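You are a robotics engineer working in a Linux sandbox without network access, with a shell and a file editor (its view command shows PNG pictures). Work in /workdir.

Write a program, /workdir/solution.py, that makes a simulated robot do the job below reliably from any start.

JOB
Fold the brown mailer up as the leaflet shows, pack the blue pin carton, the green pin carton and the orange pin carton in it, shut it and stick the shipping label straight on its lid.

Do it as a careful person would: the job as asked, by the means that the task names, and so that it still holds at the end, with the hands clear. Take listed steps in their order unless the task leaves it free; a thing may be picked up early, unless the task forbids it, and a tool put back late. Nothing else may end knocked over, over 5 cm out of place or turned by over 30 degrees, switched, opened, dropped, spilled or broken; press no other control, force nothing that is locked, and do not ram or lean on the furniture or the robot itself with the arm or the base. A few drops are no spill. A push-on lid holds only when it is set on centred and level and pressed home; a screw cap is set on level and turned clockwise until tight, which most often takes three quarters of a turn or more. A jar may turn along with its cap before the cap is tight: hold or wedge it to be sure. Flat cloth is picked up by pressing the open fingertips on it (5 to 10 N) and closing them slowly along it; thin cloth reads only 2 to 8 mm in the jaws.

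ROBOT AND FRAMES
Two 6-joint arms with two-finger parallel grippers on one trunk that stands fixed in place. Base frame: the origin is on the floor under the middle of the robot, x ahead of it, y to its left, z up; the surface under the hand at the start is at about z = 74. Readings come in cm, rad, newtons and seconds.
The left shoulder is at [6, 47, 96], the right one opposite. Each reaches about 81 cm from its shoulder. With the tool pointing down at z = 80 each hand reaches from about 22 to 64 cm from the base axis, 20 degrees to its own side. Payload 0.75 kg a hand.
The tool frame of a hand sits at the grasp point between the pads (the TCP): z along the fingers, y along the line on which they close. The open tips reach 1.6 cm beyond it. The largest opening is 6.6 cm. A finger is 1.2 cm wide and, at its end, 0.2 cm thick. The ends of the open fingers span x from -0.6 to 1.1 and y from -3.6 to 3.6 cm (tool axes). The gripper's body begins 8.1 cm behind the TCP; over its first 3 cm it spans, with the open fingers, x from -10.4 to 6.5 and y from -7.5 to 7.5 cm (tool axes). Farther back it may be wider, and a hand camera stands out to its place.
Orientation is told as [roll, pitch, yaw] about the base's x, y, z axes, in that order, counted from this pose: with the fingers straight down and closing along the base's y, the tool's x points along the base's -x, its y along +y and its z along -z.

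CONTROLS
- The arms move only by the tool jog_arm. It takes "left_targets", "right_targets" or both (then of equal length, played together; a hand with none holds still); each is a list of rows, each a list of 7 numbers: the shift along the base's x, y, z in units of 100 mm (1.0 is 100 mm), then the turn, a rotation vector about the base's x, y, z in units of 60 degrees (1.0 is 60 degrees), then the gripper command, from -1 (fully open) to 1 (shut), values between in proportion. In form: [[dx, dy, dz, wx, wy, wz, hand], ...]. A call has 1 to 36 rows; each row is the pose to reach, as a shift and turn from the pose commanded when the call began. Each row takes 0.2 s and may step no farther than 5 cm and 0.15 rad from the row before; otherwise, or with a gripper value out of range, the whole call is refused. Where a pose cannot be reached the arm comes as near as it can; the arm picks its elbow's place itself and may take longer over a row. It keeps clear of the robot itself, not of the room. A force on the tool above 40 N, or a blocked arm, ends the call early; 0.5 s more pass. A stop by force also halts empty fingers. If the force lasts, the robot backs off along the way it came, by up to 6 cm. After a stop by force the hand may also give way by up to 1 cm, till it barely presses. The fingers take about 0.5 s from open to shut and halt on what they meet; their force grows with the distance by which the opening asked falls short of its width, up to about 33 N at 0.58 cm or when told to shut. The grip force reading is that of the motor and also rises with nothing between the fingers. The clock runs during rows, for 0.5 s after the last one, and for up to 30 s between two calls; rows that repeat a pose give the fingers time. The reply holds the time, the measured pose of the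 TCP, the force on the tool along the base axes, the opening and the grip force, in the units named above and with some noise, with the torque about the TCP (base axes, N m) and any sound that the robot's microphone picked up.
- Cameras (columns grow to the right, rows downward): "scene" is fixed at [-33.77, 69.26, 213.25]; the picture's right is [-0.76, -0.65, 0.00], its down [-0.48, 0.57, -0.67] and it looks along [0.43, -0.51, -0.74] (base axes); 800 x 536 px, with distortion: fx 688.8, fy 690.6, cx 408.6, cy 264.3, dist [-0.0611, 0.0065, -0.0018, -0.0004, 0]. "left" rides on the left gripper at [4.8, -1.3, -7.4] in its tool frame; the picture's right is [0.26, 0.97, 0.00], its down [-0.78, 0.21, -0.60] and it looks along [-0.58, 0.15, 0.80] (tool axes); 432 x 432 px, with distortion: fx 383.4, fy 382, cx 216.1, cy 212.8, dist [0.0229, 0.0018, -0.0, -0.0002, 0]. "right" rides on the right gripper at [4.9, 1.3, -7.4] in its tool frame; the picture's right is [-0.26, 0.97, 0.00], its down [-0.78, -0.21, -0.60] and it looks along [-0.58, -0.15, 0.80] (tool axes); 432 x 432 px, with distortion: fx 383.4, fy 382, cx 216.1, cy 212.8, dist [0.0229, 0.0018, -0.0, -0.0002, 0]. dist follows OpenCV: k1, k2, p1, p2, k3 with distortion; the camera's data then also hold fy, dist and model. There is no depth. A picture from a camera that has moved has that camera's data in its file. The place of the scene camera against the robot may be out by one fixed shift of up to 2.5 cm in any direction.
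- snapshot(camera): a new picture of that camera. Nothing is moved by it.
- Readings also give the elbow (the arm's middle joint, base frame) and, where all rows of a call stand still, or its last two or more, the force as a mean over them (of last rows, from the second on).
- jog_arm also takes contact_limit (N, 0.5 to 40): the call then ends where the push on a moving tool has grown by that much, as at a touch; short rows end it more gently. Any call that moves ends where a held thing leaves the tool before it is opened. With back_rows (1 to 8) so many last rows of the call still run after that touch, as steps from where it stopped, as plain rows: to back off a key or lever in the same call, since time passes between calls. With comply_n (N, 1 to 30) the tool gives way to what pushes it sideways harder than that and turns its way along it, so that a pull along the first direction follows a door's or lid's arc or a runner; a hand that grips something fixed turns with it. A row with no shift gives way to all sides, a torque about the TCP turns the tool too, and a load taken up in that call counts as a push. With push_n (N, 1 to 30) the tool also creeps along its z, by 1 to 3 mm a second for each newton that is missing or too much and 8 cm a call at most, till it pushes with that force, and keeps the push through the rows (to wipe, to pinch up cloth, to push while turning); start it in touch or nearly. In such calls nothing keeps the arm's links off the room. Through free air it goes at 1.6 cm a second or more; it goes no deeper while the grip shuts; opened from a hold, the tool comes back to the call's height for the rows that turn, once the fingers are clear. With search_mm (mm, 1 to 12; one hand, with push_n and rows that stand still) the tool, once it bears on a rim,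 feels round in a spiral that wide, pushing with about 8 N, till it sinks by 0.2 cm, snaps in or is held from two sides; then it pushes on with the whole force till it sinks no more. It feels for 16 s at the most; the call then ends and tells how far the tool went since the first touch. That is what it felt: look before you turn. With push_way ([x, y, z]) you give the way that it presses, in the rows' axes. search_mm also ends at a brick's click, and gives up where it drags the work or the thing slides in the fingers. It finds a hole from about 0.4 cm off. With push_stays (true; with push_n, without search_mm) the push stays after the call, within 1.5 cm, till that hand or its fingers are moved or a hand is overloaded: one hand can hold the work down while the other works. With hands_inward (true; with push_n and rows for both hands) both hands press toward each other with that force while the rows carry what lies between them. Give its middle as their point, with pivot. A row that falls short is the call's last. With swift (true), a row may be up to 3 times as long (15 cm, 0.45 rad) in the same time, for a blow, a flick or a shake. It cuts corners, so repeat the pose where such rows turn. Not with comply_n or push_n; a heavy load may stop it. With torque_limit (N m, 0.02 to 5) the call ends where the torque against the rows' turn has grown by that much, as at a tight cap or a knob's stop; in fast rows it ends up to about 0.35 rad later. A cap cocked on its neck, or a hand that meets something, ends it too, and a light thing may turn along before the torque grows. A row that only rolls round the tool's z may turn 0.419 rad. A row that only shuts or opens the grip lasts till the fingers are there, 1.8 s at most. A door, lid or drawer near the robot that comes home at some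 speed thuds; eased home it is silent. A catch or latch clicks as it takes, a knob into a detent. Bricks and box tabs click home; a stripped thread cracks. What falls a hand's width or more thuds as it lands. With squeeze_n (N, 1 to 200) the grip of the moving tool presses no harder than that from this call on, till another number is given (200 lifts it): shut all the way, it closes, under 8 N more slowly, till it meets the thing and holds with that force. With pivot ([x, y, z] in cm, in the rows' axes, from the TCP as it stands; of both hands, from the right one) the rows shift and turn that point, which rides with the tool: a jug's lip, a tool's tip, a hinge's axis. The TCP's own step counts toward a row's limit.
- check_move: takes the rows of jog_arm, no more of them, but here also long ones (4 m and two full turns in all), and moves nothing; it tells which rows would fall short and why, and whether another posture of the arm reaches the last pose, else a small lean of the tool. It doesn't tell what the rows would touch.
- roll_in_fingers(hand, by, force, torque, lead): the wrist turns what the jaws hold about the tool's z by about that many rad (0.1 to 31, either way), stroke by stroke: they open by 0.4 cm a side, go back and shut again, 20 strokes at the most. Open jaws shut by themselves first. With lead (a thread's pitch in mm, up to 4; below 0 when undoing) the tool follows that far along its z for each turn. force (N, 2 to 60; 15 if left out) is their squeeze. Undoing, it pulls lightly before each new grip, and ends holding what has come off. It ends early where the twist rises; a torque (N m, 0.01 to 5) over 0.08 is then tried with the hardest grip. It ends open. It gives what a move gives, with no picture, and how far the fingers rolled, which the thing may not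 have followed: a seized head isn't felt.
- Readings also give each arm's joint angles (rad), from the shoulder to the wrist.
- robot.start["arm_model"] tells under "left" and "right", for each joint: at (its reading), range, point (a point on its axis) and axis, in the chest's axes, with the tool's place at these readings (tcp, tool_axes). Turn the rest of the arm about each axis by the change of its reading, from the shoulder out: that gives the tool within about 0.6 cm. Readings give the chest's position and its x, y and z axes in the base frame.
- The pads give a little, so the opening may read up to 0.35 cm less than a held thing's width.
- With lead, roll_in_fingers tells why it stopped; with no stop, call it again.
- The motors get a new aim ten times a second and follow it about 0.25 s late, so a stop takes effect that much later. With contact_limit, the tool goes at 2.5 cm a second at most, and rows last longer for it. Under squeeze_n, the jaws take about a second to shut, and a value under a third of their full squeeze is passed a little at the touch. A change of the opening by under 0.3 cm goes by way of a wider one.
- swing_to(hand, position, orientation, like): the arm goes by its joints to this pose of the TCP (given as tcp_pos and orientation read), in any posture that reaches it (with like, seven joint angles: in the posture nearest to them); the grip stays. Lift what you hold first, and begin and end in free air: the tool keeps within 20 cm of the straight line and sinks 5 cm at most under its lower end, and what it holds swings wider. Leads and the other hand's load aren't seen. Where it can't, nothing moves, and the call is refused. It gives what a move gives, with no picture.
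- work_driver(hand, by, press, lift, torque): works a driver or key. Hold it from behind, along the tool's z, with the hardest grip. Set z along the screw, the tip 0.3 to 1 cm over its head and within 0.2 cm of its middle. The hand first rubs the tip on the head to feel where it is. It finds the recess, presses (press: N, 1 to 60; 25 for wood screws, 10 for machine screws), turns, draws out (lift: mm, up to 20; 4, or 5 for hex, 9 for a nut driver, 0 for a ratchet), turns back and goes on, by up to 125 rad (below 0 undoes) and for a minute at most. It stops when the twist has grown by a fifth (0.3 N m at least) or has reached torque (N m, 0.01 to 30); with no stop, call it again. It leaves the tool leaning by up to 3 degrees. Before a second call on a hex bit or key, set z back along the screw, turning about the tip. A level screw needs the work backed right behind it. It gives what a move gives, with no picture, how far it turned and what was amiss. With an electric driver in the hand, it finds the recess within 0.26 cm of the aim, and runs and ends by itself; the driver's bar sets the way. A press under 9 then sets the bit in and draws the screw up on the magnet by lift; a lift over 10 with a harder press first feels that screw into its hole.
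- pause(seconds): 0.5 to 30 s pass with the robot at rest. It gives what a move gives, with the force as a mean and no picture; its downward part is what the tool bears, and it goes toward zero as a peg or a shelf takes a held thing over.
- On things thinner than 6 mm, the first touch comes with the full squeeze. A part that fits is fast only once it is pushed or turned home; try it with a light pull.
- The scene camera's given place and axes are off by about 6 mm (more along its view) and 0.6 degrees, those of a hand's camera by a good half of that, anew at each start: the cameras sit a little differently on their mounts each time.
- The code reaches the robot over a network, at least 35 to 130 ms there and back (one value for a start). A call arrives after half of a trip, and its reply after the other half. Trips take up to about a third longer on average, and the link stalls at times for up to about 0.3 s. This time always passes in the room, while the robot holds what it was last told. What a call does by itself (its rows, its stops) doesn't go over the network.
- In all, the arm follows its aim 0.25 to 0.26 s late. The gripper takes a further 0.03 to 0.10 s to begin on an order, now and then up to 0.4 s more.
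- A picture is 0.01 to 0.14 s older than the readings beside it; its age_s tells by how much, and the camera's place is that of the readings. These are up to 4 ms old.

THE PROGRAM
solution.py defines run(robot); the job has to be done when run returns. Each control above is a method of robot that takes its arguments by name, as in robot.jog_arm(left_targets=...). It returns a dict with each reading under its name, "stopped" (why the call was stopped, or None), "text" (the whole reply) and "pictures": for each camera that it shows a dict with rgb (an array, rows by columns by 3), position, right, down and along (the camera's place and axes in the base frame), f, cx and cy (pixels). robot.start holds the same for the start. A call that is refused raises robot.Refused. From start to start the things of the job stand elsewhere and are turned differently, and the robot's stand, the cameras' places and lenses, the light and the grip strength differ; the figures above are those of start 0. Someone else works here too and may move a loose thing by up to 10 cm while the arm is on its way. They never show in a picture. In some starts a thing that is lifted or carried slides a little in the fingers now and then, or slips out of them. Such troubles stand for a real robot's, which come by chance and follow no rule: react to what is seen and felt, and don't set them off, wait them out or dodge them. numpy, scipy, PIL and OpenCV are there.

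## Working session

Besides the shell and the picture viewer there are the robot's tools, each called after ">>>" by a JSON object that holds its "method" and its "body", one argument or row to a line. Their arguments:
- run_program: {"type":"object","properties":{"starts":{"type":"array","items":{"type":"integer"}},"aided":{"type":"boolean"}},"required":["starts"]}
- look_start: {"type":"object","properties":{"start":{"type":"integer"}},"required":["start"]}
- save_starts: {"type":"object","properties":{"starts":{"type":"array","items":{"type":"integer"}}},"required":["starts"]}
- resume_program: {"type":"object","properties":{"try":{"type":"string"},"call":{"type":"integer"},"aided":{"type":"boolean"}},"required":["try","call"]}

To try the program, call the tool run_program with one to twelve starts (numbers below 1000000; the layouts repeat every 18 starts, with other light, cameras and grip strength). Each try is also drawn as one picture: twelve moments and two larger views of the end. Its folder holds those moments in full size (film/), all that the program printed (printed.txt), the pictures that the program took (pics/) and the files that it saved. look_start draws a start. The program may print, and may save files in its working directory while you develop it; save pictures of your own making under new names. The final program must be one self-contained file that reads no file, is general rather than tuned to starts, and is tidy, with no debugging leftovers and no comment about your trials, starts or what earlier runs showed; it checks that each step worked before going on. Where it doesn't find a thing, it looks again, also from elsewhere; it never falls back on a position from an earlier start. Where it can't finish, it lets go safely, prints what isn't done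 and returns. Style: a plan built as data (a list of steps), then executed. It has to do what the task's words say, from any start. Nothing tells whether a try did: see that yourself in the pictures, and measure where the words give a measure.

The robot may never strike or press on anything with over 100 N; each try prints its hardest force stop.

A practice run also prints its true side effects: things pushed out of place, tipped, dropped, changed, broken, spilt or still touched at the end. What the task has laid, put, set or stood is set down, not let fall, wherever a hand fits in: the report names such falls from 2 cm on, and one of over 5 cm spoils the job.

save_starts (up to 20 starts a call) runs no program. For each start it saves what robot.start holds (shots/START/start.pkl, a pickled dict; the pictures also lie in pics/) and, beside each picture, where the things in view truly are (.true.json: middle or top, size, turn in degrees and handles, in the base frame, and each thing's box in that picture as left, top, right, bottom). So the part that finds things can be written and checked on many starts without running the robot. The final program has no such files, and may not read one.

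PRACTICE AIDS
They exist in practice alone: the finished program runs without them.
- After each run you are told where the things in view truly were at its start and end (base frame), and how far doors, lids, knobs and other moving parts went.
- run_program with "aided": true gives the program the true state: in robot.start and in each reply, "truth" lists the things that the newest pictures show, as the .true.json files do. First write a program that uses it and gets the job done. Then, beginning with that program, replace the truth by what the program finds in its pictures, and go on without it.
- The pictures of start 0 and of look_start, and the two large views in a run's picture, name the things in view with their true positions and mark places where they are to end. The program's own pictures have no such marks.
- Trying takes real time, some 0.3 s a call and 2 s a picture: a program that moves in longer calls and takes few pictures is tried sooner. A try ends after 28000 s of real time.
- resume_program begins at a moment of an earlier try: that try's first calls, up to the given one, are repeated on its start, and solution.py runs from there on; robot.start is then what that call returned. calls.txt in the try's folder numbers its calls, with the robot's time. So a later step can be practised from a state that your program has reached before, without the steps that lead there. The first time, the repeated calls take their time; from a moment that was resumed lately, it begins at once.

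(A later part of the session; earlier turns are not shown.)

```bash
cd /workdir/dev; cat kin.py arms.py; cat mk2.py dev2.py e2.py sl.sh
```

```text
import itertools
import re
from collections import Counter, namedtuple
from functools import cached_property

import numpy as np
import cv2
from scipy.spatial.transform import Rotation as Rot

HANDS = ('left', 'right')
SIDE = {'left': 1.0, 'right': -1.0}
OTHER = {'left': 'right', 'right': 'left'}
TABLE = 74.0
DOWN = np.diag([-1.0, 1.0, -1.0])
LINK_TO_TOOL = np.array([[0.0, 0, 1], [0, 1, 0], [-1, 0, 0]])
Q_LOW = np.array([-3.054, -1.815, 0.035, -3.054, -1.832, -3.054])
Q_HIGH = np.array([3.054, 1.221, 3.106, 3.054, 2.199, 3.054])
UPPER, BEND, FORE, WRIST = np.hypot(6, 30), np.arctan2(6, 30), 30.0, 19.97


def cos(degrees):
    return np.cos(np.radians(degrees))


def sin(degrees):
    return np.sin(np.radians(degrees))


def rx(a):
    c, s = np.cos(a), np.sin(a)
    return np.array([[1, 0, 0], [0, c, -s], [0, s, c]])


def ry(a):
    c, s = np.cos(a), np.sin(a)
    return np.array([[c, 0, s], [0, 1, 0], [-s, 0, c]])


def rz(a):
    c, s = np.cos(a), np.sin(a)
    return np.array([[c, -s, 0], [s, c, 0], [0, 0, 1]])


def turn(w):
    return cv2.Rodrigues(np.asarray(w, float))[0]


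def rotvec(R):
    return Rot.from_matrix(R).as_rotvec()


def unit(v):
    v = np.asarray(v, float)
    return v / np.linalg.norm(v)


def pose(p, R=np.eye(3)):
    T = np.eye(4)
    T[:3, :3], T[:3, 3] = R, p
    return T


def inv(T):
    return pose(-T[:3, :3].T @ T[:3, 3], T[:3, :3].T)


def apply(T, pts):
    return np.asarray(pts, float) @ T[:3, :3].T + T[:3, 3]


def level(x, y, z, yaw=0.0):
    return pose([x, y, z], rz(np.radians(yaw)))


def heading(T):
    return np.degrees(np.arctan2(T[1, 0], T[0, 0]))


def mirror(hand, T):
    """A pose laid out for the left hand, as it is for this hand."""
    M = np.diag([1, SIDE[hand], 1, 1])
    return M @ T @ M


def from_rpy(o):
    return rz(o[2]) @ ry(o[1]) @ rx(o[0]) @ DOWN


def forward(hand, q, links=False):
    s = -SIDE[hand]
    shoulder = np.array([6.0, -47.0 * s, 96.0])
    A = rz(s * q[0])
    elbow = shoulder + A @ ry(q[1] + BEND) @ [0, 0, UPPER]
    B = A @ ry(q[1] + q[2] - np.pi / 2)
    wrist = elbow + B[:, 0] * FORE
    R = B @ rx(s * q[3]) @ ry(q[4]) @ rx(s * q[5]) @ LINK_TO_TOOL
    T = pose(wrist + R[:, 2] * WRIST, R)
    return (T, shoulder, elbow, wrist) if links else T


def inverse(hand, T):
    s = -SIDE[hand]
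    d = T[:3, 3] - T[:3, 2] * WRIST - [6.0, -47.0 * s, 96.0]
    az, r, n = np.arctan2(d[1], d[0]), np.hypot(d[0], d[1]), np.linalg.norm(d)
    c = (UPPER ** 2 + n * n - FORE ** 2) / (2 * UPPER * n)
    if abs(c) > 1:
        return None
    up = np.arctan2(r, d[2]) - np.arccos(c)
    fore = np.arctan2(UPPER * np.cos(up) - d[2], r - UPPER * np.sin(up))
    W = (rz(az) @ ry(fore)).T @ T[:3, :3] @ LINK_TO_TOOL.T
    return np.array([s * az, up - BEND, fore + np.pi / 2 - up + BEND,
                     s * np.arctan2(W[1, 0], -W[2, 0]), np.arccos(np.clip(W[0, 0], -1, 1)),
                     s * np.arctan2(W[0, 1], W[0, 2])])


U, V, UP = np.eye(3)
ZERO = np.zeros(3)
STIFFNESS = np.array([75.0, 265, 227, 70, 108, 15])
PLAY = np.radians([0.3, 0.55, 0.4, 0.17, 0.1, 0.33])
TIP = np.array([0.5, 0, 1.6])
HULL = np.array([(x, s * y, z) for x, y, z in ((0.5, 3.6, 1.6), (2, 7.5, -7), (-2, 7.5, -7), (6.6, 2.5, -7.2), (-10.4, 2.2, -9.6), (-10.4, 2.2, -14.3)) for s in (1, -1)])


class Trouble(Exception):
    """A step cannot go on as planned."""


def jacobian(hand, q):
    T, J = forward(hand, q), np.zeros((6, 6))
    for j in range(6):
        U = forward(hand, q + 1e-5 * np.eye(6)[j])
        spin = U[:3, :3] @ T[:3, :3].T
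        J[:, j] = np.r_[(U[:3, 3] - T[:3, 3]) / 100, spin[2, 1], spin[0, 2], spin[1, 0]] / 1e-5
    return J


def sag(hand, q, J):
    """How far each soft joint has to be aimed beyond q to bear the arm's own weight."""
    T, shoulder, elbow, wrist = forward(hand, q, True)
    centre = T[:3, 3] - T[:3, 2] * 10
    torque = np.array([np.cross(centre - o, 7 * UP) @ J[3:, j] for j, o in enumerate([shoulder, shoulder, elbow] + [wrist] * 3)])
    torque *= [1, 1, 1.4, 1.1, 0.75, 1]
    torque[1] += np.cross(elbow - shoulder, 5.5 * UP) @ J[3:, 1]
    return torque / 100 / [55, 265, 250, 65, 130, 15]


def reachable(hand, T):
    q = inverse(hand, T)
    return q is not None and (q > Q_LOW).all() and (q < Q_HIGH).all()


def roomy(hand, T):
    """Whether the hand takes this pose with ease and clear of the robot's stand."""
    if not reachable(hand, T):
        return False
    q, hull = inverse(hand, T), apply(T, HULL)
    stretch = np.linalg.norm(T[:3, 3] - WRIST * T[:3, 2] - [6, 47 * SIDE[hand], 96])
    return 18 < stretch < 58.5 and 0.3 < q[4] < 2.1 and abs(q[5]) < 2.9 and ((hull[:, 0] > 20.5) | (hull[:, 2] > 84.5)).all()


def joints(hand, T):
    """The joint angles for this pose, or for one close to it."""
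    home = unit([6, 47 * SIDE[hand], 96] - T[:3, 3] + WRIST * T[:3, 2])
    for back in np.arange(0, 3, 0.5):
        q = inverse(hand, shifted(T, back * home))
        if q is not None and (q > Q_LOW - 0.1).all() and (q < Q_HIGH + 0.1).all():
            return np.clip(q, Q_LOW, Q_HIGH)
    raise Trouble(f'the {hand} hand cannot reach {T[:3, 3].round(1)}')


def between(A, B, t):
    return pose(A[:3, 3] + t * (B[:3, 3] - A[:3, 3]), turn(t * rotvec(B[:3, :3] @ A[:3, :3].T)) @ A[:3, :3])


def gap(A, B):
    return np.linalg.norm(A[:3, 3] - B[:3, 3]), np.linalg.norm(rotvec(B[:3, :3] @ A[:3, :3].T))


def tool(along, closing):
    z = unit(along)
    y = unit(np.asarray(closing, float) - z * np.dot(closing, z))
    return np.c_[np.cross(y, z), y, z]


def slant(azimuth, lean, roll, side=1.0):
    """Tool axes: rolled about the vertical, then with the wrist leaning toward the azimuth; mirrored for side -1."""
    return turn(np.radians(lean) * np.array([-sin(side * azimuth), cos(side * azimuth), 0])) @ rz(np.radians(side * roll)) @ DOWN


def tip(point, R, spot=TIP):
    """The tool pose with orientation R that brings this spot of the fingers to the point."""
    return pose(np.asarray(point, float) - R @ spot, R)


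def shifted(T, by):
    return pose(T[:3, 3] + by, T[:3, :3])


def way(pose=None, push=None, width=None):
    """A waypoint: tool pose, force to exert there and opening of the jaws; None keeps what was."""
    return pose, push, width


class Arms:
    """Drives both soft arms along waypoints, making up for sag, joint friction and the forces they are to exert."""

    def __init__(self, robot):
        self.robot, self.carrying, self.options, self.unsure = robot, False, {}, set()
        self.offset = {h: np.zeros(6) for h in HANDS}
        self.bias = {h: np.zeros(6) for h in HANDS}
        self.read(robot.start)
        self.aim = {h: self.at(h) for h in HANDS}
        self.push = {h: ZERO for h in HANDS}
        self.width = {h: min(self.opening(h), 6.6) for h in HANDS}
        self.command = {h: pose(forward(h, q + sag(h, q, jacobian(h, q)))[:3, 3], DOWN) for h, q in self.q.items()}

    def read(self, reply):
        self.reply = reply
        self.raw = {h: pose(reply[h + '_tcp_pos'], from_rpy(reply[h + '_orientation'])) for h in HANDS}
        self.q = {h: inverse(h, self.raw[h]) for h in HANDS}

    def at(self, hand):
        return forward(hand, self.q[hand] + self.offset[hand])

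    def opening(self, hand):
        return self.reply[hand + '_grip_width']

    def force(self, hand):
        return np.array(self.reply[hand + '_ft_force'])

    def pause(self, seconds):
        self.read(self.robot.pause(seconds=seconds))

    def go(self, step=3.5, angle=0.12, hold=0, free=False, **paths):
        """Plays the hands' waypoints together, at most step cm and angle rad a row; free moves go swiftly by the joints."""
        if free:
            step, angle = 6.0, 0.24
            self.bias.update({h: np.zeros(6) for h in paths})
        paths = {h: [way(w) if isinstance(w, np.ndarray) else w for w in (p if isinstance(p, list) else [p])] for h, p in paths.items()}
        now = {h: (self.aim[h], self.push[h], self.width[h]) for h in HANDS}
        rows = {h: [] for h in HANDS}
        for i in range(max(map(len, paths.values()))):
            goal = {h: tuple(a if b is None else np.asarray(b, float) for a, b in zip(now[h], (paths.get(h, [])[i:] or [way()])[0])) for h in HANDS}
            track = {h: self.track(h, now[h][0], goal[h][0], free) for h in HANDS}
            pace = [np.max([gap(track[h](t), track[h](t + 0.25)) for t in (0, 0.25, 0.5, 0.75)], 0) * 4 / [step, angle] for h in HANDS]
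            count = int(max(np.max(pace), *(np.linalg.norm(goal[h][1] - now[h][1]) / 6 for h in HANDS)) - 1e-6) + 1
            for h in HANDS:
                (_, f0, w0), (_, f1, w1) = now[h], goal[h]
                rows[h] += [(track[h](t), f0 + t * (f1 - f0), w0 + t * (w1 - w0)) for t in np.arange(1, count + 1) / count]
            now = goal
        commands = {h: self.commands(h, rows[h] + rows[h][-1:] * hold, h in paths) for h in HANDS}
        for h in HANDS:
            self.aim[h], self.push[h], self.width[h] = now[h]
        for first in range(0, len(commands['left']), 36):
            self.send({h: commands[h][first:first + 36] for h in HANDS}, free)
        if free:
            self.realign(self.unsure & set(paths))

    def realign(self, hands):
        """After a stop the commanded pose is only estimated; a clear miss of the next free move mends the estimate."""
        self.unsure -= hands
        for h in hands:
            miss = (self.at(h) - self.aim[h])[:3, 3]
            if np.linalg.norm(miss) > 0.55:
                self.command[h] = shifted(self.command[h], 0.7 * miss)

    @staticmethod
    def track(hand, A, B, by_joints):
        if not by_joints:
            return lambda t: between(A, B, t)
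        qa, qb = joints(hand, A), joints(hand, B)

        def at(t):
            return pose(A[:3, 3] + t * (B[:3, 3] - A[:3, 3]), forward(hand, qa + t * (qb - qa))[:3, :3])
        return at

    def commands(self, hand, rows, moving):
        last_q, last_push, play, out = self.q[hand] + self.offset[hand], self.push[hand], np.zeros(6), []
        for T, push, width in rows:
            q = joints(hand, T)
            J = jacobian(hand, q)
            if moving:
                play = np.clip(play + 3 * (q - last_q) + J[:3].T @ (push - last_push) / STIFFNESS, -PLAY, PLAY)
            last_q, last_push = q, push
            lead = play + sag(hand, q, J) + self.bias[hand] + J[:3].T @ push / STIFFNESS
            out.append((forward(hand, q - self.offset[hand] + lead), float(np.clip(1 - width / 3.3, -1, 1))))
        return out

    def send(self, commands, swift, tries=3):
        targets = {}
        for h, rows in commands.items():
            start = self.command[h]
            targets[h + '_targets'] = [[*map(float, (T[:3, 3] - start[:3, 3]) / 10), *map(float, rotvec(T[:3, :3] @ start[:3, :3].T) / np.radians(60)), grip]
                                       for T, grip in rows]
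        self.read(self.robot.jog_arm(**targets, swift=swift, **self.options))
        self.options = {}
        self.command = {h: rows[-1][0] for h, rows in commands.items()}
        stop = self.reply['stopped']
        if stop:
            self.command, self.unsure = {h: self.holding(h) for h in HANDS}, set(HANDS)
            if 'left the tool' in stop and not self.carrying and tries:
                row = int(re.search(r'row (\d+)', stop + ' row 1').group(1))
                return self.send({h: rows[min(row, len(rows)) - 1:] for h, rows in commands.items()}, True, tries - 1)
            for h in HANDS:
                self.aim[h], self.push[h] = self.at(h), ZERO
            raise Trouble(f'the arms were stopped: {stop}')

    def holding(self, hand):
        """The command under which the arm stays where it is read, with the force that is read."""
        q = self.q[hand]
        J = jacobian(hand, q)
        return forward(hand, q + sag(hand, q, J) - J.T @ np.r_[self.force(hand), self.reply[hand + '_ft_torque']] / STIFFNESS)

    def settle(self, *hands, within=0.25):
        """Corrects what is left between aim and reading while the hands hang free."""
        off = [h for h in hands if gap(self.at(h), self.aim[h])[0] > within]
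        for h in off:
            self.bias[h] = self.bias[h] + 0.75 * (inverse(h, self.aim[h]) - self.offset[h] - self.q[h])
        if off:
            self.go(**{h: self.aim[h] for h in off})
# python3 mk2.py [override] [retry] [% stop] [# nsteps] [@ TRY:mark[:first] ...] [+ extra.py]
import sys,pickle,glob,re
a=sys.argv[1:]; res=[]; stop=None; extra=''; n=99
if '+' in a: i=a.index('+'); extra=open(a[i+1]).read(); a=a[:i]+a[i+2:]
if '%' in a: i=a.index('%'); stop=a[i+1]; a=a[:i]+a[i+2:]
if 'n' in a: i=a.index('n'); n=int(a[i+1]); a=a[:i]+a[i+2:]
if '@' in a:
    i=a.index('@')
    for spec in a[i+1:]:
        t,m,*first=spec.split(':'); first=(first or [m])[0]
        d=sorted(glob.glob(f'/workdir/runs/{t}')+glob.glob(f'/workdir/runs/{t}_*'))[0]; M=pickle.load(open(d+'/marks.pkl','rb'))
        st=list(pickle.loads(M[m])); snaps={int(l.split()[0].rstrip(':.')) for l in open(d+'/calls.txt') if 'snapshot' in l}
        while st[0] in snaps: st[0]-=1
        clock=float(re.search(rf'^== {re.escape(m)} call \d+ t (\S+)',open(d+'/out.txt').read(),re.M).group(1))
        res.append((clock,pickle.dumps(tuple(st)),first)); print('try',d.split('/')[-1],'call',st[0],'t',clock)
    a=a[:i]
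lib=''.join(open(f).read() for f in ['kin.py','arms.py','model.py','see.py'])
open('/workdir/solution.py','w').write(f'RESUMES={res!r}; STOP={stop!r}; NSTEPS={n}; OVERRIDE={"override" in a}; RETRY={"retry" in a}; JOB0={lib.count(chr(10))+1}\n'+lib+open('job.py').read().replace('def carry_out(job, plan):','def carry_out(job, plan, first=0):').replace('index, failures = 0,','index, failures = first,')+extra+open('dev2.py').read())


import pickle, builtins, sys, traceback
np.set_printoptions(precision=2,suppress=True,linewidth=200)
_out=open('out.txt','w')
def print(*a,**k): builtins.print(*a,file=_out,flush=True,**k)
SHORT={'front wall':'front','back wall':'back','lid':'lid','tuck flap':'tuck'}
for _s in HANDS:
    for _n,_k in(('outer wall','outer'),('wall top','top'),('inner wall','inner'),('front ear','front ear'),('back ear','back ear'),('lid wing','wing')): SHORT[_s+' '+_n]=_s+' '+_k
ab=lambda k:k if ' ' not in k else k[0].upper()+''.join(w[0] for w in k.split()[1:])
class Tap:
    def __init__(s,robot): s.r=robot; s.start=robot.start; s.Refused=robot.Refused; s.n=0; s.truth={t['name']:t for t in robot.start.get('truth',[])}; s.fresh=set()
    def __getattr__(s,n):
        def f(**k):
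            r=getattr(s.r,n)(**k); s.n+=1; s.truth.update({t['name']:t for t in r.get('truth',[])}); s.fresh={t['name'] for t in r.get('truth',[])}
            extra=[l for l in r['text'].split('\n') if l.strip() and not l.startswith(('left_','right_','chest','clock','left joints','right joints','stops so'))]
            if extra and n!='snapshot': print('   !',s.n,extra)
            return r
        return f
def truth_of(R):
    t=R.truth; m=t.get('brown mailer')
    if m is None: return None,{},set()
    return level(m['centre'][0],m['centre'][1],74.0,(m['yaw']+270)%360-180),{k:t['brown mailer '+n]['now'] for n,k in SHORT.items() if 'brown mailer '+n in t},{k for n,k in SHORT.items() if 'brown mailer '+n in R.fresh}
_go=Arms.go
def go(s,**k):
    fr=sys._getframe(1); name=fr.f_code.co_name
    try: _go(s,**k)
    finally:
        if name not in('photograph','settle'):
            R=s.robot; o=f' .[{R.n}] {name}:{fr.f_lineno-JOB0}'
            for h in HANDS:
                if h in k or s.push[h].any(): o+=f' {h[0]}: e{(s.at(h)[:3,3]-s.aim[h][:3,3]).round(1)} F{s.force(h).round(0)} w{s.opening(h)}'
            B,f,fresh=truth_of(R)
            if B is not None: o+=f" | {B[:2,3]} y{heading(B):.0f} t{R.truth['brown mailer']['tilt']:.0f} "+' '.join(f"{ab(k)}{'=' if k in fresh else '~'}{v:.0f}" for k,v in f.items() if abs(v)>1.5)
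            print(o)
Arms.go=go
LOOKS=[]; _locate=Job.locate; _fit=fit_mailer; FITS=[]
def fit_mailer(*a,**k): FITS.append(_fit(*a,**k)); return FITS[-1]
def locate(job,pictures,expected):
    prior=(job.tray,dict(job.folds)); FITS.clear(); ok=_locate(job,pictures,expected); B,f,fresh=truth_of(job.robot); fit=min(FITS,key=lambda f:f.flaw)
    LOOKS.append(dict(step=job.step,call=job.robot.n,pics=[(p.camera.hand,p.rgb,p.q) for p in pictures],prior=prior,expected=expected,true=(B,f,fresh),ok=ok,fit=tuple(fit._replace(folds=dict(fit.folds)))))
    o=f'LOOK {len(LOOKS)-1} [{job.robot.n}] {"".join(p.camera.hand[0] for p in pictures)} ok={ok} flaw={fit.flaw:.3f} m={fit.matched} sh={fit.share:.2f}'
    if B is None: print(o,fit.tray[:2,3],f'y{heading(fit.tray):.1f}',' '.join(f'{ab(k)}={v:.0f}' for k,v in fit.folds.items() if abs(v)>4)); return ok
    e=fit.tray[:2,3]-B[:2,3]; ey=heading(fit.tray)-heading(B); ef={k:fit.folds[k]-f[k] for k in fresh}
    print(o,f'e{e} y{ey:.1f}',' '.join(f'{ab(k)}={f[k]:.0f}{v:+.0f}' for k,v in sorted(ef.items()) if abs(v)>4 or k in('front','back')))
    if OVERRIDE:
        if not ok or np.linalg.norm(e)>1.2 or abs(ey)>3: job.tray=B; job.folds={**prior[1],**expected,**{k:f[k] for k in fresh}}; print('   OVERRIDE pose'); ok=True
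        for k,v in ef.items():
            if abs(job.folds[k]-f[k])>(3 if k=='front' else 8): job.folds[k]=f[k]; print('   OVERRIDE',k)
    return ok
Job.locate=locate
_fb=find_block; BLOCKS=[]
def find_block(pictures,name,size,middle,span):
    T=_fb(pictures,name,size,middle,span); t=TAP.truth.get('shipping label' if name=='label' else name+' pin carton')
    BLOCKS.append(dict(call=TAP.n,pics=[(p.camera.hand,p.rgb,p.q) for p in pictures],args=(name,size,middle,span),T=T,true=t))
    print('BLOCK',len(BLOCKS)-1,name,None if T is None else (T[:2,3],round(heading(T))),t and (t['centre'],(t['yaw']+90*(name=='label')+90)%180-90,t['tilt'])); return T
_fit_block=fit_block
def fit_block(pictures,name,size,T,*r):
    o=_fit_block(pictures,name,size,T,*r); t=TAP.truth.get(name+' pin carton')
    if r: BLOCKS.append(dict(call=TAP.n,pics=[(p.camera.hand,p.rgb,p.q) for p in pictures],args=(name,size,T),T=o[0],true=t)); print('HOVER',len(BLOCKS)-1,name,T[:2,3],o[0][:2,3],round(heading(o[0])),np.round(o[1:],2),t and (t['centre'],(t['yaw']+90)%180-90))
    return o
def run(robot):
    global TAP
    RESUME=min(RESUMES,key=lambda r:abs(r[0]-robot.start['clock'])) if RESUMES and robot.start['clock']>1 else None
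    if RESUME: Camera.__init__=lambda *a:None
    tap=TAP=Tap(robot); job=Job(tap); a=job.arms; marks={}
    if RESUME:
        tap.n,da,dj,dc,tr=pickle.loads(RESUME[1]); a.__dict__.update(da); job.__dict__.update(dj); tap.truth={**tr,**tap.truth}
        for h in HANDS: job.cameras[h].__dict__.update(dc[h])
    def cams(): return {h:{**c.__dict__,'lens':{k:v for k,v in c.lens.items() if k!='rgb'},'open_view':np.asarray(c.open_view).astype(bool)} for h,c in job.cameras.items()}
    def mark(n):
        marks[n]=pickle.dumps((tap.n,{k:v for k,v in a.__dict__.items() if k not in('robot','reply','raw','q')},{k:v for k,v in job.__dict__.items() if k not in('arms','robot','cameras')},cams(),tap.truth))
        print('==',n,'call',tap.n,'t',a.reply['clock']); job.step=n
    class Halt(BaseException): pass
    names=['_'.join([p.action.__name__]+[str(x).replace(' ','') for x in p.args]) for p in PLAN]
    names=[n+('' if n not in names[:i] else str(names[:i].count(n)+1)) for i,n in enumerate(names)]
    def wrap(n,p):
        def f(job,*a):
            mark(n+'+'*sum(k.rstrip('+')==n for k in marks))
            if n==STOP: raise Halt
            try: globals()[p.action.__name__](job,*a)
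            except (Trouble,robot.Refused) as e:
                if RETRY or p.action.__name__ in('make_room','pack_carton'): raise
                print('FAIL',e); mark('fail'); raise Halt
            if n=='survey': print('lane',job.lane,{h:np.degrees(a_.offset[h]).round(1) for h in HANDS})
        f.__name__=p.action.__name__; return p._replace(action=f)
    a_=a; first=names.index(RESUME[2].rstrip('+')) if RESUME else 0
    try:
        undone=carry_out(job,[wrap(n,p) for n,p in zip(names,PLAN)][:first+NSTEPS],first)
        if undone: print('GAVE UP'); mark('fail'); job.holder=None; attempt(job,recover)
        else: mark('end')
        if undone or first+NSTEPS>=len(PLAN): attempt(job,stand_clear)
    except Halt: pass
    except Exception:
        print('CRASH',traceback.format_exc()[-600:]); mark('fail')
    finally: pickle.dump(marks,open('marks.pkl','wb')); pickle.dump((cams(),LOOKS,BLOCKS),open('looks.pkl','wb'))
def squeeze_flaps(job):
    arms = job.arms
    for trial in range(12):
        kind = 'BCDEFA'[trial % 6]
        lean0, lean1, dig = {'A': (20, 20, 0), 'B': (20, 20, 12), 'C': (8, 20, 10), 'D': (8, 26, 10), 'E': (14, 20, 14), 'F': (8, 22, 4)}[kind]
        floor = dict.fromkeys(HANDS, 0.0)
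        def finger(hand, a, out=0.0, up=0.0, thrust=0.0, down=0.0, lean=lean0):
            s = SIDE[hand]
            point = [0.5, s * (18.72 + 7.27 * cos(a) + out), 7.27 * sin(a) + up + floor[hand]]
            return way(job.aimed(point, slant(90, lean, 0, s), TIP + [0, s * 3.3, 0]), job.toward([0, -s * thrust * cos(a), -thrust * sin(a) - down]), 6.6)
        def firm():
            return round((arms.force('left') - arms.force('right')) @ job.toward(V))
        try:
            floor.update(touch_down(job, 6.6, **{h: finger(h, 0, 0.9)[0] for h in HANDS}))
            arms.go(step=0.35, hold=1, **{h: [finger(h, 0, 0.9, down=3.5), finger(h, 0, -0.2, thrust=3, down=3.5), finger(h, 0, thrust=11, down=4)] for h in HANDS})
            r = [firm()]
            if dig:
                arms.go(hold=2, **{h: finger(h, 0, thrust=11, down=dig) for h in HANDS})
                r.append((round(arms.force('left')[2]), round(arms.force('right')[2])))
            arms.go(step=0.4, **{h: [finger(h, 0, thrust=15, down=2), finger(h, 0, up=0.1, thrust=16, down=0, lean=lean1), finger(h, 12, thrust=19, down=-1, lean=lean1)] for h in HANDS})
            r.append(firm()); f = truth_of(job.robot)[1]; r.append([round(f[h + ' top'] + f[h + ' inner']) for h in HANDS])
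            arms.go(hold=12, left=way(), right=way())
            r.append(firm()); f = truth_of(job.robot)[1]; r.append([round(f[h + ' top'] + f[h + ' inner']) for h in HANDS])
            print('TRIAL', kind, r)
            arms.go(step=1, **{h: [finger(h, 0, up=0.3, thrust=3, lean=lean1), finger(h, 0, 2, 0.5), finger(h, 0, 2, 4)] for h in HANDS})
        except Trouble as e:
            print('TRIAL', kind, e); recover(job)
        job.look(HANDS, 'flaps')
#!/bin/bash
# sl.sh RUN from to keep-regex : slice of a log with fewer creases
for d in /workdir/runs/$1*; do echo "## ${d##*/}"; awk -v a="^== $2" -v b="^== $3" '$0~a{p=1} ($0~b && $3!="" && b!="^== "){if(p&&!($0~a))p=0} p' $d/out.txt | python3 -c "
import sys,re
keep=re.compile(r'''$4''' or '.'); hand='$5'
for l in sys.stdin:
    l=l.rstrip()
    if l.startswith(' .') and '|' in l:
        a,b=l.split('|'); w=b.split(); i=next(k for k,x in enumerate(w) if x.startswith('t') and x[1:].isdigit())
        if hand=='l': a=re.sub(r' r: .*','',a)
        if hand=='r': a=re.sub(r' l: .*? r:',' r:',a)
        l=a+'|'+' '.join(w[:i+1]+[x for x in w[i+1:] if keep.match(x)])
        l=re.sub(r'\s+',' ',l).replace('. ',' ').replace('.]',']').replace('[ ','[')
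    print(l[:210].replace('; the commanded pose is now the measured one','').replace(' (the readings are from after the stop)',''))
"; done
```

```bash
cd /workdir/dev; sed -n 205,420p job.py
```

```text
    """Places for the cartons on bare table, clear of each other and of the room that the folding takes."""
    swept = np.zeros(job.table.shape, np.uint8)
    blank = np.array([[u, v, 0] for u, v in ((-13, 16), (-6, 28), (6, 28), (21, 17), (31, 9), (0, 0))])
    for t in np.linspace(0, 1, 5):
        cv2.fillConvexPoly(swept, np.round(apply(between(job.tray, level(32, job.lane, TABLE), t), blank)[:, 1::-1]).astype(np.int32), 1)
    cv2.fillConvexPoly(swept, np.array([[0, 18], [job.lane + 29, 18], [job.lane + 29, 57], [job.lane + 23, 66], [0, 66]], np.int32), 1)
    room, edge = (cv2.distanceTransform(m.astype(np.uint8), cv2.DIST_L2, 5) for m in (1 - swept, job.table))

    def margin(distances, T):
        return distances[tuple(np.clip(np.round(carton_line(T)).astype(int), 0, np.subtract(room.shape, 1)).T)].min()

    def good(T):
        return margin(room, T) > 2.5 and any(handy(T @ hold) for hold in carton_holds((0, 14, -10)))

    def apart(A, B):
        return np.linalg.norm(carton_line(A)[:, None] - carton_line(B), axis=2).min() > 6.3
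    spots = [level(x, y, TABLE + 0.8, yaw) for x in range(24, 58, 2) for y in range(30, 68, 2) for yaw in (0, 30, -30, 90)]
    spots = [T for T in spots if margin(edge, T) > 3 and good(T)]

    def place(colours, taken):
        if not colours:
            return []
        now = job.cartons[colours[0]]
        nearest = sorted(spots, key=lambda T: gap(T, now)[0] + 5 * abs(sin(heading(T) - heading(now))))
        free = [T for T in nearest if all(apart(T, other) for other in taken + [job.cartons[c] for c in colours[1:]])]
        for T in ([now] if good(now) else []) + free[:6] + free[6::12]:
            rest = place(colours[1:], taken + [T]) if T is now or carton_carry(now, T) else None
            if rest is not None:
                return [(colours[0], T)] * (T is not now) + rest
        return None
    moves = place(sorted(COLOURS, key=lambda c: -job.cartons[c][1, 3]), [])
    if moves is None:
        raise Trouble('there is no room for the cartons')
    return moves


def grasp_carton(job, colour, hold):
    """Makes sure from close above that the carton still lies where it was seen, and grips it."""
    arms, seen = job.arms, job.cartons[colour]
    arms.go(free=True, hold=1, left=way(shifted(seen @ hold, 7 * UP), ZERO, 6.6))
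    now, found, share = fit_block([job.snapshot('left')], colour, CARTON, seen, (20, 14, 10, 6, 4))
    if found < 0.12 or share < 0.55 or gap(now, seen)[0] > 1.5:
        raise Trouble(f'the {colour} carton has moved')
    arms.go(left=way(shifted(now @ hold, 3 * UP), None, 5.5))
    arms.settle('left')
    arms.go(step=1.5, hold=3, left=[now @ hold, way(None, None, 0.0)])
    require_carton(job)
    return arms.aim['left']


def require_carton(job):
    if not 1.3 < job.arms.opening('left') < 3.4:
        raise Trouble('the carton is not in the hand')


def make_room(job):
    """Moves the cartons that lie where the mailer is to be folded."""
    arms = job.arms
    for _ in range(7):
        moves = plan_parking(job)
        if not moves:
            return
        colour, spot = moves[0]
        was = job.cartons[colour]
        find_carton(job, colour)
        now = job.cartons[colour]
        if gap(was, now)[0] > 2:
            continue
        carry = carton_carry(now, spot)
        if carry is None:
            continue
        grip, goal = grasp_carton(job, colour, carry[0]), carry[1]
        arms.go(hold=1, left=[way(shifted(grip, 2.6 * UP), 3 * UP), shifted(goal, 2.6 * UP), shifted(goal, UP), way(goal, -2 * UP)])
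        require_carton(job)
        job.cartons[colour] = spot
        arms.go(left=[way(None, ZERO, 5.0), way(), shifted(goal, 6 * UP)])
    raise Trouble('the cartons are still in the way')


# ---- Folding the tray ----

def blank_hold(job, hand, goal):
    """A place to press on the flat blank, in its frame, that the hand can follow to the goal."""
    s = SIDE[hand]
    for lean, (u, v), azimuth in itertools.product((20, 32, 42), ((0, 13.5), (9, 13), (-3, 16), (3, 22)), (90, 115, 65, 140)):
        hold = tip([u, s * v, CARD], slant(azimuth, lean, azimuth - 180, s), np.array([1.0, 0, 1.6]))
        if all(roomy(hand, shifted(T @ hold, rise * UP)) for T in (job.tray, goal) for rise in (0, 8)):
            return hold
    raise Trouble('the mailer is out of reach')


def place_blank(job):
    """Slides the flat blank to where both hands can work on it."""
    goal = level(32, job.lane, TABLE)
    job.look(HANDS, 'blank')
    for k in range(4):
        if gap(job.tray, goal)[0] < 1.3 + 0.3 * k and abs(heading(job.tray)) < 4 + k:
            return
        holds = {h: blank_hold(job, h, goal) for h in HANDS}
        press(job, 9, 4.0, **{h: job.tray @ hold for h, hold in holds.items()})
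        paths = {h: [between(job.tray, goal, t) @ inv(job.tray) @ job.arms.aim[h] for t in np.linspace(0, 1, 5)] for h in HANDS}
        job.arms.go(step=1.5, angle=0.06, **{h: [way(B, 4 * unit(B[:3, 3] - A[:3, 3]) - 9 * UP) for A, B in zip(p, p[1:])] + [way(None, -9 * UP)]
                                             for h, p in paths.items()})
        job.tray = goal
        lift_off(job, *HANDS)
        job.look(HANDS, 'blank')
    raise Trouble('the mailer has not slid into place')


def flap_angle(job, hand):
    return job.folds[hand + ' top'] + job.folds[hand + ' inner']


def squeeze_flaps(job):
    """Presses on the edges of both side flaps at once, so that they buckle up at their inner creases."""
    arms, floor = job.arms, dict.fromkeys(HANDS, 0.0)
    flat = [h for h in HANDS if flap_angle(job, h) < 9]

    def finger(hand, a, out=0.0, up=0.0, thrust=0.0, down=0.0):
        s, outer, lean = SIDE[hand], 0, np.interp(a, (40, 75), ((20, 24, 18)[job.attempt % 3], 8))
        if hand not in flat:
            a, outer, lean, down = max(a, flap_angle(job, hand)), job.folds[hand + ' outer'], 3, 0
            up -= min(1.2, 7.27 * sin(a) - 0.3)
        point = [0.5, s * (10.82 + 7.9 * cos(outer) + 7.27 * cos(a + outer) + out), 7.9 * sin(outer) + 7.27 * sin(a + outer) + up + floor[hand]]
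        return way(job.aimed(point, slant(90, lean, 0, s), TIP + [0, s * 3.3, 0]), job.toward([0, -s * thrust * cos(a), -thrust * sin(a) - down]), 6.6)

    def firm():
        return (arms.force('left') - arms.force('right')) @ job.toward(V) > 14
    if flat:
        arms.go(free=True, **{h: finger(h, 0, 0.9, 5) for h in HANDS})
        floor.update(touch_down(job, 6.6, **{h: finger(h, 0, 0.9)[0] for h in flat}))
    for down in (2.5, 4.5, 6):
        arms.go(step=0.35, hold=1, **{h: [finger(h, 0, 0.9, down=down), finger(h, 0, -0.2, thrust=3, down=down), finger(h, 0, thrust=13, down=down - 1)] for h in HANDS})
        if firm() or len(flat) < 2:
            break
        arms.go(step=1.5, **{h: [finger(h, 0, 0, 0.9), finger(h, 0, 1.6, 0.9), finger(h, 0, 1.6, 0.2)] for h in HANDS})
    arms.go(step=0.4, **{h: [finger(h, 0, thrust=14, down=-1), finger(h, 14, thrust=19, down=-1)] for h in HANDS})
    for stage in (((25, 22), (36, 22), (47, 21)), ((57, 18), (67, 15), (77, 12))):
        arms.go(step=0.9, **{h: [finger(h, a, thrust=force if firm() else 4) for a, force in stage] for h in HANDS})
    arms.go(step=2, **{h: [finger(h, 72, 0.5, 0.3), finger(h, 72, 7.5, 0.5), finger(h, 72, 7.5, 4)] for h in HANDS})
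    job.look(HANDS, 'flaps', {h + ' inner': 32 for h in HANDS})
    for hand in HANDS:
        if flap_angle(job, hand) < 17:
            raise Trouble(f'the {hand} flap has not come up')


def pinch_flaps(job, hands, u, lean):
    """Scoops each raised side flap up with the outer finger and pinches it."""
    def path(hand):
        s = SIDE[hand]
        along, normal = -np.array([0, s * cos(FLAP), sin(FLAP)]), np.array([0, sin(FLAP), -s * cos(FLAP)])
        R = turn(normal * np.radians(lean)) @ tool(along, normal)
        outside = [job.aimed([u, s * v, z], R, TIP + [0, s * 3.3, 0]) for v, z in ((27.2, 6), (27.0, 1.2))]
        near, grip = (job.tray @ pose([u, s * 18.7, 0.15] - r * along + s * out * normal, R) for r, out in ((5.1, 1.0), (4.8, 0)))
        return [way(outside[0], ZERO, 6.6), outside[1], near, way(grip, None, 2.0), way(None, None, 0.0)]
    job.arms.go(free=True, **{h: path(h)[0] for h in hands})
    job.arms.go(step=2, angle=0.14, hold=2, **{h: path(h)[1:] for h in hands})
    job.require_card(*hands)
    job.folds.update({h + ' inner': FLAP for h in hands})


def drop_flap(job, hand):
    job.arms.go(**{hand: [way(None, ZERO, 3.0), way(None, None, 6.0), job.arms.aim[hand] @ pose([0, 0, -7])]})
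    job.folds[hand + ' inner'] = 32
    job.holder = None if job.holder == hand else job.holder


def tilted(tray, angle):
    """The mailer tipped up about the crease of its back wall."""
    R = ry(np.radians(angle))
    return tray @ pose(5.65 * U - R @ (5.65 * U), R)


def start_back(job, angle=60):
    """Rocks the blank over the back wall's crease, so that the table bends it; the right hand keeps hold."""
    arms = job.arms
    if job.attempt:
        if job.holder:
            drop_flap(job, job.holder)
        job.look(HANDS, 'flaps')
    pinch_flaps(job, HANDS, 3.7, -3)
    grips = {h: inv(job.tray) @ arms.aim[h] for h in HANDS}

    def at(hand, a):
        return way(tilted(job.tray, a) @ grips[hand], job.toward([2, 0, -7] if a > 0 else [0, 0, -2]))
    arms.go(step=2, angle=0.1, hold=6, **{h: [at(h, a) for a in np.linspace(0, angle, 6)] for h in HANDS})
    arms.go(step=2, angle=0.13, **{h: [at(h, a) for a in np.linspace(angle, 0, 5)[1:]] for h in HANDS})
    drop_flap(job, 'left')
    job.holder = 'right'
    bear_down(job, 'right', 22)
    job.look(['left'], 'flaps', {'back': 21, 'left inner': 32})
    job.require('back', 16 - 2 * job.attempt)


def behind_back(job, hand, a, r=20.0, v=7.0, off=0.7):
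    """The shut fingertips behind the back wall or the lid, r from the wall's crease, when that is bent so far."""
    s = SIDE[hand]
    high = blend(a, {30: (95, 63, -90), 60: (100, 75, -90), 90: (88, 73, -90), 120: (70, 68, -80)})
    R = slant(*blend(r, {5.8: (60, 30, -30), 13: (52, 42, -45), 20: high}), s)
    return job.aimed([5.65 + r * cos(a) + off * sin(a), s * v, 0.15 + r * sin(a) - off * cos(a)], R)


def crease_back(job):
    """Lifts the back wall by the lid and presses it far over, so that it springs back to upright."""
    arms = job.arms
    if job.attempt:
        job.look(['left'])
    start = min(job.folds['back'] - 2, 70)
    under = min(5.5, (22.6 * sin(start) - 2.0) / cos(start))
    arms.go(free=True, left=way(shifted(behind_back(job, 'left', start, 22.6, 15.5, under), 6 * UP), ZERO, 0.0))
    arms.go(left=[behind_back(job, 'left', start, 22.6, v, under) for v in (12, 7.3)])
    arms.go(step=3, left=[behind_back(job, 'left', a, 22.6, 7.3) for a in np.linspace(start, 118, 9)])
    arms.go(step=2.5, left=[behind_back(job, 'left', 120, 13, 5), behind_back(job, 'left', 125, 5.8, 2, 0.5)])
    arms.go(step=1, hold=1, left=[way(behind_back(job, 'left', a, 5.8, 2, 0.4), job.toward(push)) for a, push in ((140, [-5, 0, -8]), (150, [-4, 0, -16]))])
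    for _ in range(3):
        lack = 30 - np.linalg.norm(arms.force('left'))
```

```bash
cd /workdir/dev; sed -n 420,625p job.py; cat model.py
```

```text
        lack = 30 - np.linalg.norm(arms.force('left'))
        if lack > 3:
            arms.go(left=way(None, arms.push['left'] + 0.7 * min(lack, 14) * job.toward([-0.2, 0, -1])))
    arms.pause(4)
    arms.go(step=2.5, left=[way(behind_back(job, 'left', 125, 5.8, 2), ZERO), behind_back(job, 'left', 112, 13, 5), behind_back(job, 'left', 100),
                            behind_back(job, 'left', 75), behind_back(job, 'left', 75, v=22)])
    job.look(['left'], 'tray', {'back': 85, **{h + ' back ear': -5 for h in HANDS}})
    job.require('back', 81 - 3 * job.attempt)


def wall_grip(tray, hand, a, r=5.0, lean=10.0, v=8.0):
    """The jaws round the front wall, which is bent up so far."""
    s = SIDE[hand]
    normal = np.array([sin(a), 0, cos(a)])
    R = turn(normal * np.radians(-s * lean)) @ tool([cos(a), 0, -sin(a)], s * normal)
    return tray @ pose([-5.65 - r * cos(a), s * v, 0.15 + r * sin(a)], R)


def take_front(job, tilt=47):
    """The right hand tips the mailer up, the left one takes the front wall and bends it up against the table."""
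    arms = job.arms
    if job.holder is None:
        job.look(HANDS)
        pinch_flaps(job, ['right'], 3.7, -3)
    flat, goal = job.tray, level(43.5, job.lane, TABLE)
    grip, raised = inv(flat) @ arms.aim['right'], tilted(flat, tilt)
    rocking = [shifted(tilted(flat, a) @ grip, 0.4 * UP) for a in np.linspace(0, tilt, 5)]
    arms.go(free=True, left=way(wall_grip(tilted(flat, tilt + 12), 'left', 0, 13), None, 6.6), right=way(None, ZERO))
    arms.go(step=2, angle=0.1, right=rocking)
    arms.go(step=2, hold=2, left=[wall_grip(raised, 'left', 0, 10), wall_grip(raised, 'left', 0), way(None, None, 2.0), way(None, None, 0.0)])
    if not job.has_card('left'):
        arms.go(left=[way(None, None, 4.0), wall_grip(tilted(flat, tilt + 12), 'left', 0, 13)])
        arms.go(right=rocking[::-1])
        drop_flap(job, 'right')
        raise Trouble('the left hand has missed the front wall')
    drop_flap(job, 'right')
    job.holder = 'left'
    path = [wall_grip(tilted(between(flat, goal, t), tilt * k), 'left', a) for t, k, a in ((0.4, 0.75, 20), (0.8, 0.4, 45), (1, 0.1, 75))]
    arms.go(step=2, left=path, right=[way(), way(), shifted(arms.aim['right'], [0, -3, 6])])
    job.tray = goal
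    arms.go(step=1, hold=8, left=[way(wall_grip(goal, 'left', 90), -5 * UP), wall_grip(goal, 'left', 104)])
    arms.go(step=1, left=wall_grip(goal, 'left', 90))
    bear_down(job, 'left', 14)
    job.look(['right'], 'tray', {'front': 87, 'back': job.folds['back'] - 12, 'right inner': 32})
    job.require('front', 70)


def upright(job, gain, limit):
    """The turn about its foot, in the mailer's frame, that sets the front wall upright."""
    foot, R = np.array([-5.65, 0, 0.15]), ry(np.radians(np.clip(gain * (86 - job.folds['front']), -limit, limit)))
    return pose(foot - R @ foot, R)


def shift_tray(job, x, y, force):
    """The hand that holds the front wall slides the mailer there, and bears down on it with this force."""
    arms, hand = job.arms, job.holder
    goal = level(x, job.lane if y is None else y, TABLE)
    arms.go(step=1.5, **{hand: [way(arms.at(hand), -3 * UP), goal @ upright(job, 1, 6) @ inv(job.tray) @ arms.at(hand)]})
    job.tray = goal
    if force:
        bear_down(job, hand, force)
        job.look([OTHER[hand]])


def release_wall(job):
    arms, hand = job.arms, job.holder
    arms.go(**{hand: [way(None, ZERO), way(None, None, 3.0), way(), arms.aim[hand] @ pose([0, 0, -7])]})
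    arms.go(free=True, **{hand: aside(hand)})
    job.holder = None


def take_wall(job, hand):
    arms = job.arms
    job.look([hand])
    grip = wall_grip(job.tray, hand, job.folds['front'] + 2, 5.0, 14, 6.0)
    arms.go(free=True, **{hand: [way(shifted(grip, job.toward([-2, SIDE[hand] * 4, 7])), ZERO, 3.5), shifted(grip, 5.5 * UP)]})
    arms.go(step=2, hold=2, **{hand: [grip, way(None, None, 0.0)]})
    job.require_card(hand)
    job.holder = hand
    job.look([OTHER[hand]])


# For each bend of an ear: the tool's azimuth, lean and roll, and the fingertip's height and distance from the crease.
EAR_WAYS = {
    'back': {-30: (77, 52, 104, 2.8, 4.4), 10: (86, 50, 106, 3.0, 4.4), 35: (94, 47, 109, 3.1, 4.4), 55: (101, 44, 112, 3.1, 4.3), 75: (103, 38, 123, 3.3, 4.3),
             95: (107, 41, 138, 3.3, 4.3), 115: (107, 51, 198, 3.4, 4.3), 135: (110, 53, 208, 3.2, 4.3), 155: (111, 55, 215, 2.9, 4.2)},
    'front': {-28: (105, 50, 135, 3.6, 4.3), 90: (96, 48, 135, 3.6, 4.3), 155: (80, 54, 135, 3.6, 4.3)}}


def fold_ear(job, hand, wall):
    """Sweeps the ear far in with the shut fingers, so that it springs back to a right angle."""
    arms, s, name = job.arms, SIDE[hand], f'{hand} {wall} ear'

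    def finger(a, up=0.0):
        *lean, h, r = blend(a, EAR_WAYS[wall])
        point = [(5.65 + h) * (1 if wall == 'back' else -1), s * (10.49 + r * cos(a) + 0.6 * sin(a)), 0.15 + r * sin(a) - 0.6 * cos(a)]
        return job.aimed(apply(panel_frames(job.folds)[wall], point) + [0, s * 0.015 * max(-a, 0), up], slant(*lean, s))
    start = finger(-50 if wall == 'back' else -28)
    outside = shifted(start, job.toward([0, s * 2, 4]))
    arms.go(free=True, **{hand: [way(shifted(outside, job.toward([0, s * 2, 6])), ZERO, 0.0), outside]})
    arms.go(step=2, **{hand: start})
    arms.go(step=1.3, hold=6, **{hand: [finger(a) for a in (-25, -5, 15, 35, 55, 75, 95, 115, 135, 155, 168)]})
    arms.go(step=1.5, **{hand: [finger(135), finger(115), finger(95), finger(72, 0.5)]})
    arms.go(**{hand: shifted(arms.aim[hand], job.toward([-1, s * 6, 7]))})
    job.look([hand], 'tray', {name: 86})
    job.require(name, 65)


def raise_side(job, hand):
    """Lifts the side wall to upright by its flap, which starts its crease, and lets it sink back half way."""
    arms, s = job.arms, SIDE[hand]

    def grip(outer, flap, r, lean=12, width=0.0):
        along, normal = -np.array([0, s * cos(flap), sin(flap)]), np.array([0, sin(flap), -s * cos(flap)])
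        hinge = np.array([-3.5, s * (10.82 + 7.31 * cos(outer)), 0.15 + 7.31 * sin(outer)])
        R = turn(normal * np.radians(-lean)) @ tool(along, normal)
        return way(job.aimed(hinge - r * along, R, TIP + [0, s * max(width - 0.3, 0) / 2, 0]), None, width)
    pinch_flaps(job, [hand], -3.0, 0)
    arms.go(step=1.5, hold=2, **{hand: [grip(25, 64, 3.8, 3), grip(55, 70, 3.9, 5), grip(88, 82, 3.9)]})
    arms.go(step=2, **{hand: [grip(56, 76, 3.9), grip(50, 74, 3.9, 12, 3.0), grip(48, 72, 9.5, 12, 4.0)]})
    job.folds.update({hand + ' outer': 39, hand + ' inner': 24})


def square_walls(job, hand):
    """Nudges the back wall and turns the front wall upright, so that the side wall can close over their ears."""
    arms, holder = job.arms, job.holder
    expected = {hand + part: job.folds[hand + part] for part in (' outer', ' top', ' inner')}
    if job.folds['back'] < 81:
        arms.go(free=True, **{hand: [way(shifted(arms.aim[hand], job.toward([-3, SIDE[hand] * 10, 1])), ZERO, 0.0), behind_back(job, hand, 58, v=24)]})
        arms.go(**{hand: [behind_back(job, hand, a) for a in (58, 80, 99, 99, 99, 70)] + [behind_back(job, hand, 70, v=24)]})
        expected['back'] = 85
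    else:
        arms.go(free=True, **{hand: shifted(arms.aim[hand], job.toward([-2, SIDE[hand] * 5, 5]))})
    job.look([hand], 'walls', expected)
    job.require(hand + ' outer', 25)
    if abs(job.folds['front'] - 85.5) > 2:
        arms.go(hold=1, **{holder: job.tray @ upright(job, 0.75, 7) @ inv(job.tray) @ arms.aim[holder]})
        job.look([hand], 'walls')


# For each bend of the side flap: the tool's lean outward and backward, and the outer fingertip's depth and place along the wall.
CALIPER = {65: (50, 10, 2.3, -2.0), 80: (40, 11, 2.3, -2.0), 95: (26, 15, 2.3, -1.8), 110: (20, 17, 2.5, -1.5),
           130: (15, 22, 3.1, -1.0), 160: (8, 26, 3.1, -0.4), 180: (0, 28, 3.1, 0)}


def caliper(job, hand, bend, width=None, out=0.0, up=0.0, steeper=0.0):
    """The jaws astride the side wall's top, one tip on the outer wall and one on the flap, which is bent in so far."""
    s = SIDE[hand]
    lean, back, depth, u = blend(bend, CALIPER)
    R = rx(-s * np.radians(lean - steeper)) @ ry(-np.radians(back)) @ DOWN
    if width is None:
        width = min((depth * sin(bend) + 0.33 + np.interp(bend, (65, 180), (0, 0.6))) / -cos(bend + lean), 6.6)
    return way(job.aimed([u, s * (11.0 + out), 7.5 - depth + up], R, TIP + [0, s * width / 2, 0]), None, width)


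def astride(job, hand, lean, slack=0.0, down=0.0, reach=1.3, up=0.0):
    """The inner pad across the side wall's top edge and the outer fingertip against the wall."""
    s = SIDE[hand]
    R = rx(-s * np.radians(lean)) @ ry(-np.radians(np.interp(lean, (0, 55), (26, 8)))) @ DOWN
    apart = (0.95 + reach * sin(abs(lean))) / cos(lean)
    T = job.aimed([-0.5, s * 10.0, 7.7 + up], R, TIP - [0, s * (apart + max(slack, 0)) / 2, reach])
    return way(T, job.toward([0, -s * down * lean / 160, -down]), max(apart + slack, 0.0))


def roll_side(job, hand):
    """Rolls the side wall over the ears and squeezes its flap down inside."""
    arms = job.arms
    approach = ((1, 12.5, 6.5, 10), (1, 11, 1, 10), (1, 8, -2.0, 4), (3, 5.5, -1.6), (6.6, 3.5, -1.0))
    if flap_angle(job, hand) > 60:
        approach = ((6.6, 10, 6.5, 10), (6.6, 8, 0, 4), (6.6, 4, -0.7))
    arms.go(free=True, **{hand: caliper(job, hand, 65, *approach[0])})
    arms.go(step=2, **{hand: [caliper(job, hand, 65, *k) for k in approach[1:]]})
    for stage in ((65,), (80, 95), (110, 130), (145, 160)):
        arms.go(step=1.2, **{hand: [caliper(job, hand, bend) for bend in stage]})
    arms.options = {'squeeze_n': 24}
    arms.go(step=1, hold=3, **{hand: [astride(job, hand, 10, 0.6, reach=2.6), astride(job, hand, 10, -2, 4, 2.6)]})
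    arms.go(step=0.3, angle=0.05, hold=2, **{hand: [astride(job, hand, 8, -2, 26, 2.8), astride(job, hand, 0, -2, 30, 3.6)]})
    thickness = arms.opening(hand)
    arms.options = {'squeeze_n': 200}
    arms.go(**{hand: [astride(job, hand, 0, -2, 0, 3.6), astride(job, hand, 0, 1.5, 0, 3.6)]})
    job.folds.update({hand + ' outer': 51, hand + ' top': 32, hand + ' inner': 75})
    if not 0.6 < thickness < 1.6:
        raise Trouble(f'the {hand} wall has not closed')


def bear_on(job, hand, stages):
    """Presses stage by stage, each from where the hand has got to; tells whether the tabs were heard to click."""
    arms, slip = job.arms, np.zeros(3)
    for lean, down in stages:
        T, push, width = astride(job, hand, lean, -2, down, 3.2)
        arms.go(step=0.5, angle=0.09, hold=1, **{hand: way(shifted(T, slip), push, width)})
        slip += arms.at(hand)[:3, 3] - arms.aim[hand][:3, 3]
        if 'click' in arms.reply['text']:
            return True
    return False


def flatten_top(job, hand):
    """With one finger backing the outer wall, the other one's flat end presses the narrow top strip down."""
    arms, s = job.arms, SIDE[hand]

    def backing(swing, up, down=0.0, thrust=4.0):
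        R = rz(s * np.radians(swing)) @ rx(-s * np.radians(32)) @ ry(np.radians(np.interp(swing, (0, 72), (-18, 6)))) @ DOWN
        spot = np.array([np.interp(swing, (0, 30), (0.5, 1.1)), s * 2.4, 1.6])
        return way(job.aimed([-2.4, s * 10.97, 5.7 + up], R, spot), job.toward([0, -s * thrust, -down]), 4.8)



def mirrored(half):
    return half + [(u, -v) for u, v in half[::-1]]


def mailer_panels():
    """Name -> (parent, point on the crease, crease axis, outline) in the flat blank: u toward the lid, v to the left."""
    panels = {
        'base': (None, (0, 0), (0, 1), mirrored([(-5.65, 10.82), (5.65, 10.82)])),
        'front': ('base', (-5.65, 0), (0, 1), mirrored([(-12.95, 10.52), (-5.65, 10.52)])),
        'back': ('base', (5.65, 0), (0, -1), mirrored([(5.65, 10.52), (12.96, 10.52)])),
        'lid': ('back', (12.96, 0), (0, -1), mirrored([(12.96, 9.65), (23.88, 9.65)])),
        'tuck': ('lid', (23.88, 0), (0, -1), mirrored([(23.88, 9.17), (28.2, 9.17), (29.3, 8.88), (30.1, 8.07), (30.4, 6.97)]))}
    ear = [(5.98, 10.49), (5.98, 15.35), (6.35, 15.73), (11.15, 15.73), (12.55, 13.4), (12.75, 10.49)]
    wing = [(13.25, 9.7), (13.65, 11.15), (14.3, 12.5), (15.2, 13.7), (16.45, 14.85), (18.05, 16.05), (20.95, 16.05), (23.1, 9.7)]
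    for hand, s in SIDE.items():
        for name, parent, v0, outline in (
                ('front ear', 'front', 10.49, [(-u, v) for u, v in ear[::-1]]), ('back ear', 'back', 10.49, ear), ('wing', 'lid', 9.7, wing),
                ('outer', 'base', 10.82, [(-5.82, 10.82), (-5.82, 18.13), (5.82, 18.13), (5.82, 10.82)]),
                ('top', hand + ' outer', 18.13, [(-5.4, 18.13), (-5.4, 18.82), (5.4, 18.82), (5.4, 18.13)]),
                ('inner', hand + ' top', 18.82, [(-5.37, 18.82), (-5.12, 25.97), (5.12, 25.97), (5.37, 18.82)])):
            panels[hand + ' ' + name] = (parent, (0, s * v0), (s, 0), [(u, s * v) for u, v in outline][::int(s)])
    return panels


PANELS = mailer_panels()
CARD = 0.3


def panel_frames(folds):
    """For each panel, the motion from the flat blank to its place when the creases stand at these angles (degrees)."""
    frames = {}
    for name, (parent, point, axis, _) in PANELS.items():
        R, p = turn(np.radians(folds.get(name, 0.0)) * np.r_[axis, 0.0]), np.r_[point, CARD / 2]
        frames[name] = frames.get(parent, np.eye(4)) @ pose(p - R @ p, R)
    return frames
```

```bash
cd /workdir/runs; grep -h -i 'click' 086_*/out.txt | cut -c1-200 | sed 's/^ *! [0-9]* //' | sort | uniq -c; ls -d 086*; cd ../dev; ./sl.sh 086_1 lock_side_right "" 'R[oit][=~]|back|front' r | head -60
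```

```text
     14 ['heard: click, click']
      5 lock side: the left wall has not clicked home
      2 lock side: the right wall has not clicked home
086_start0
086_start1
086_start10
086_start13
086_start14
086_start16
086_start5
086_start7
## 086_1*awk: fatal: cannot open file `/workdir/runs/086_1*/out.txt' for reading: No such file or directory
```

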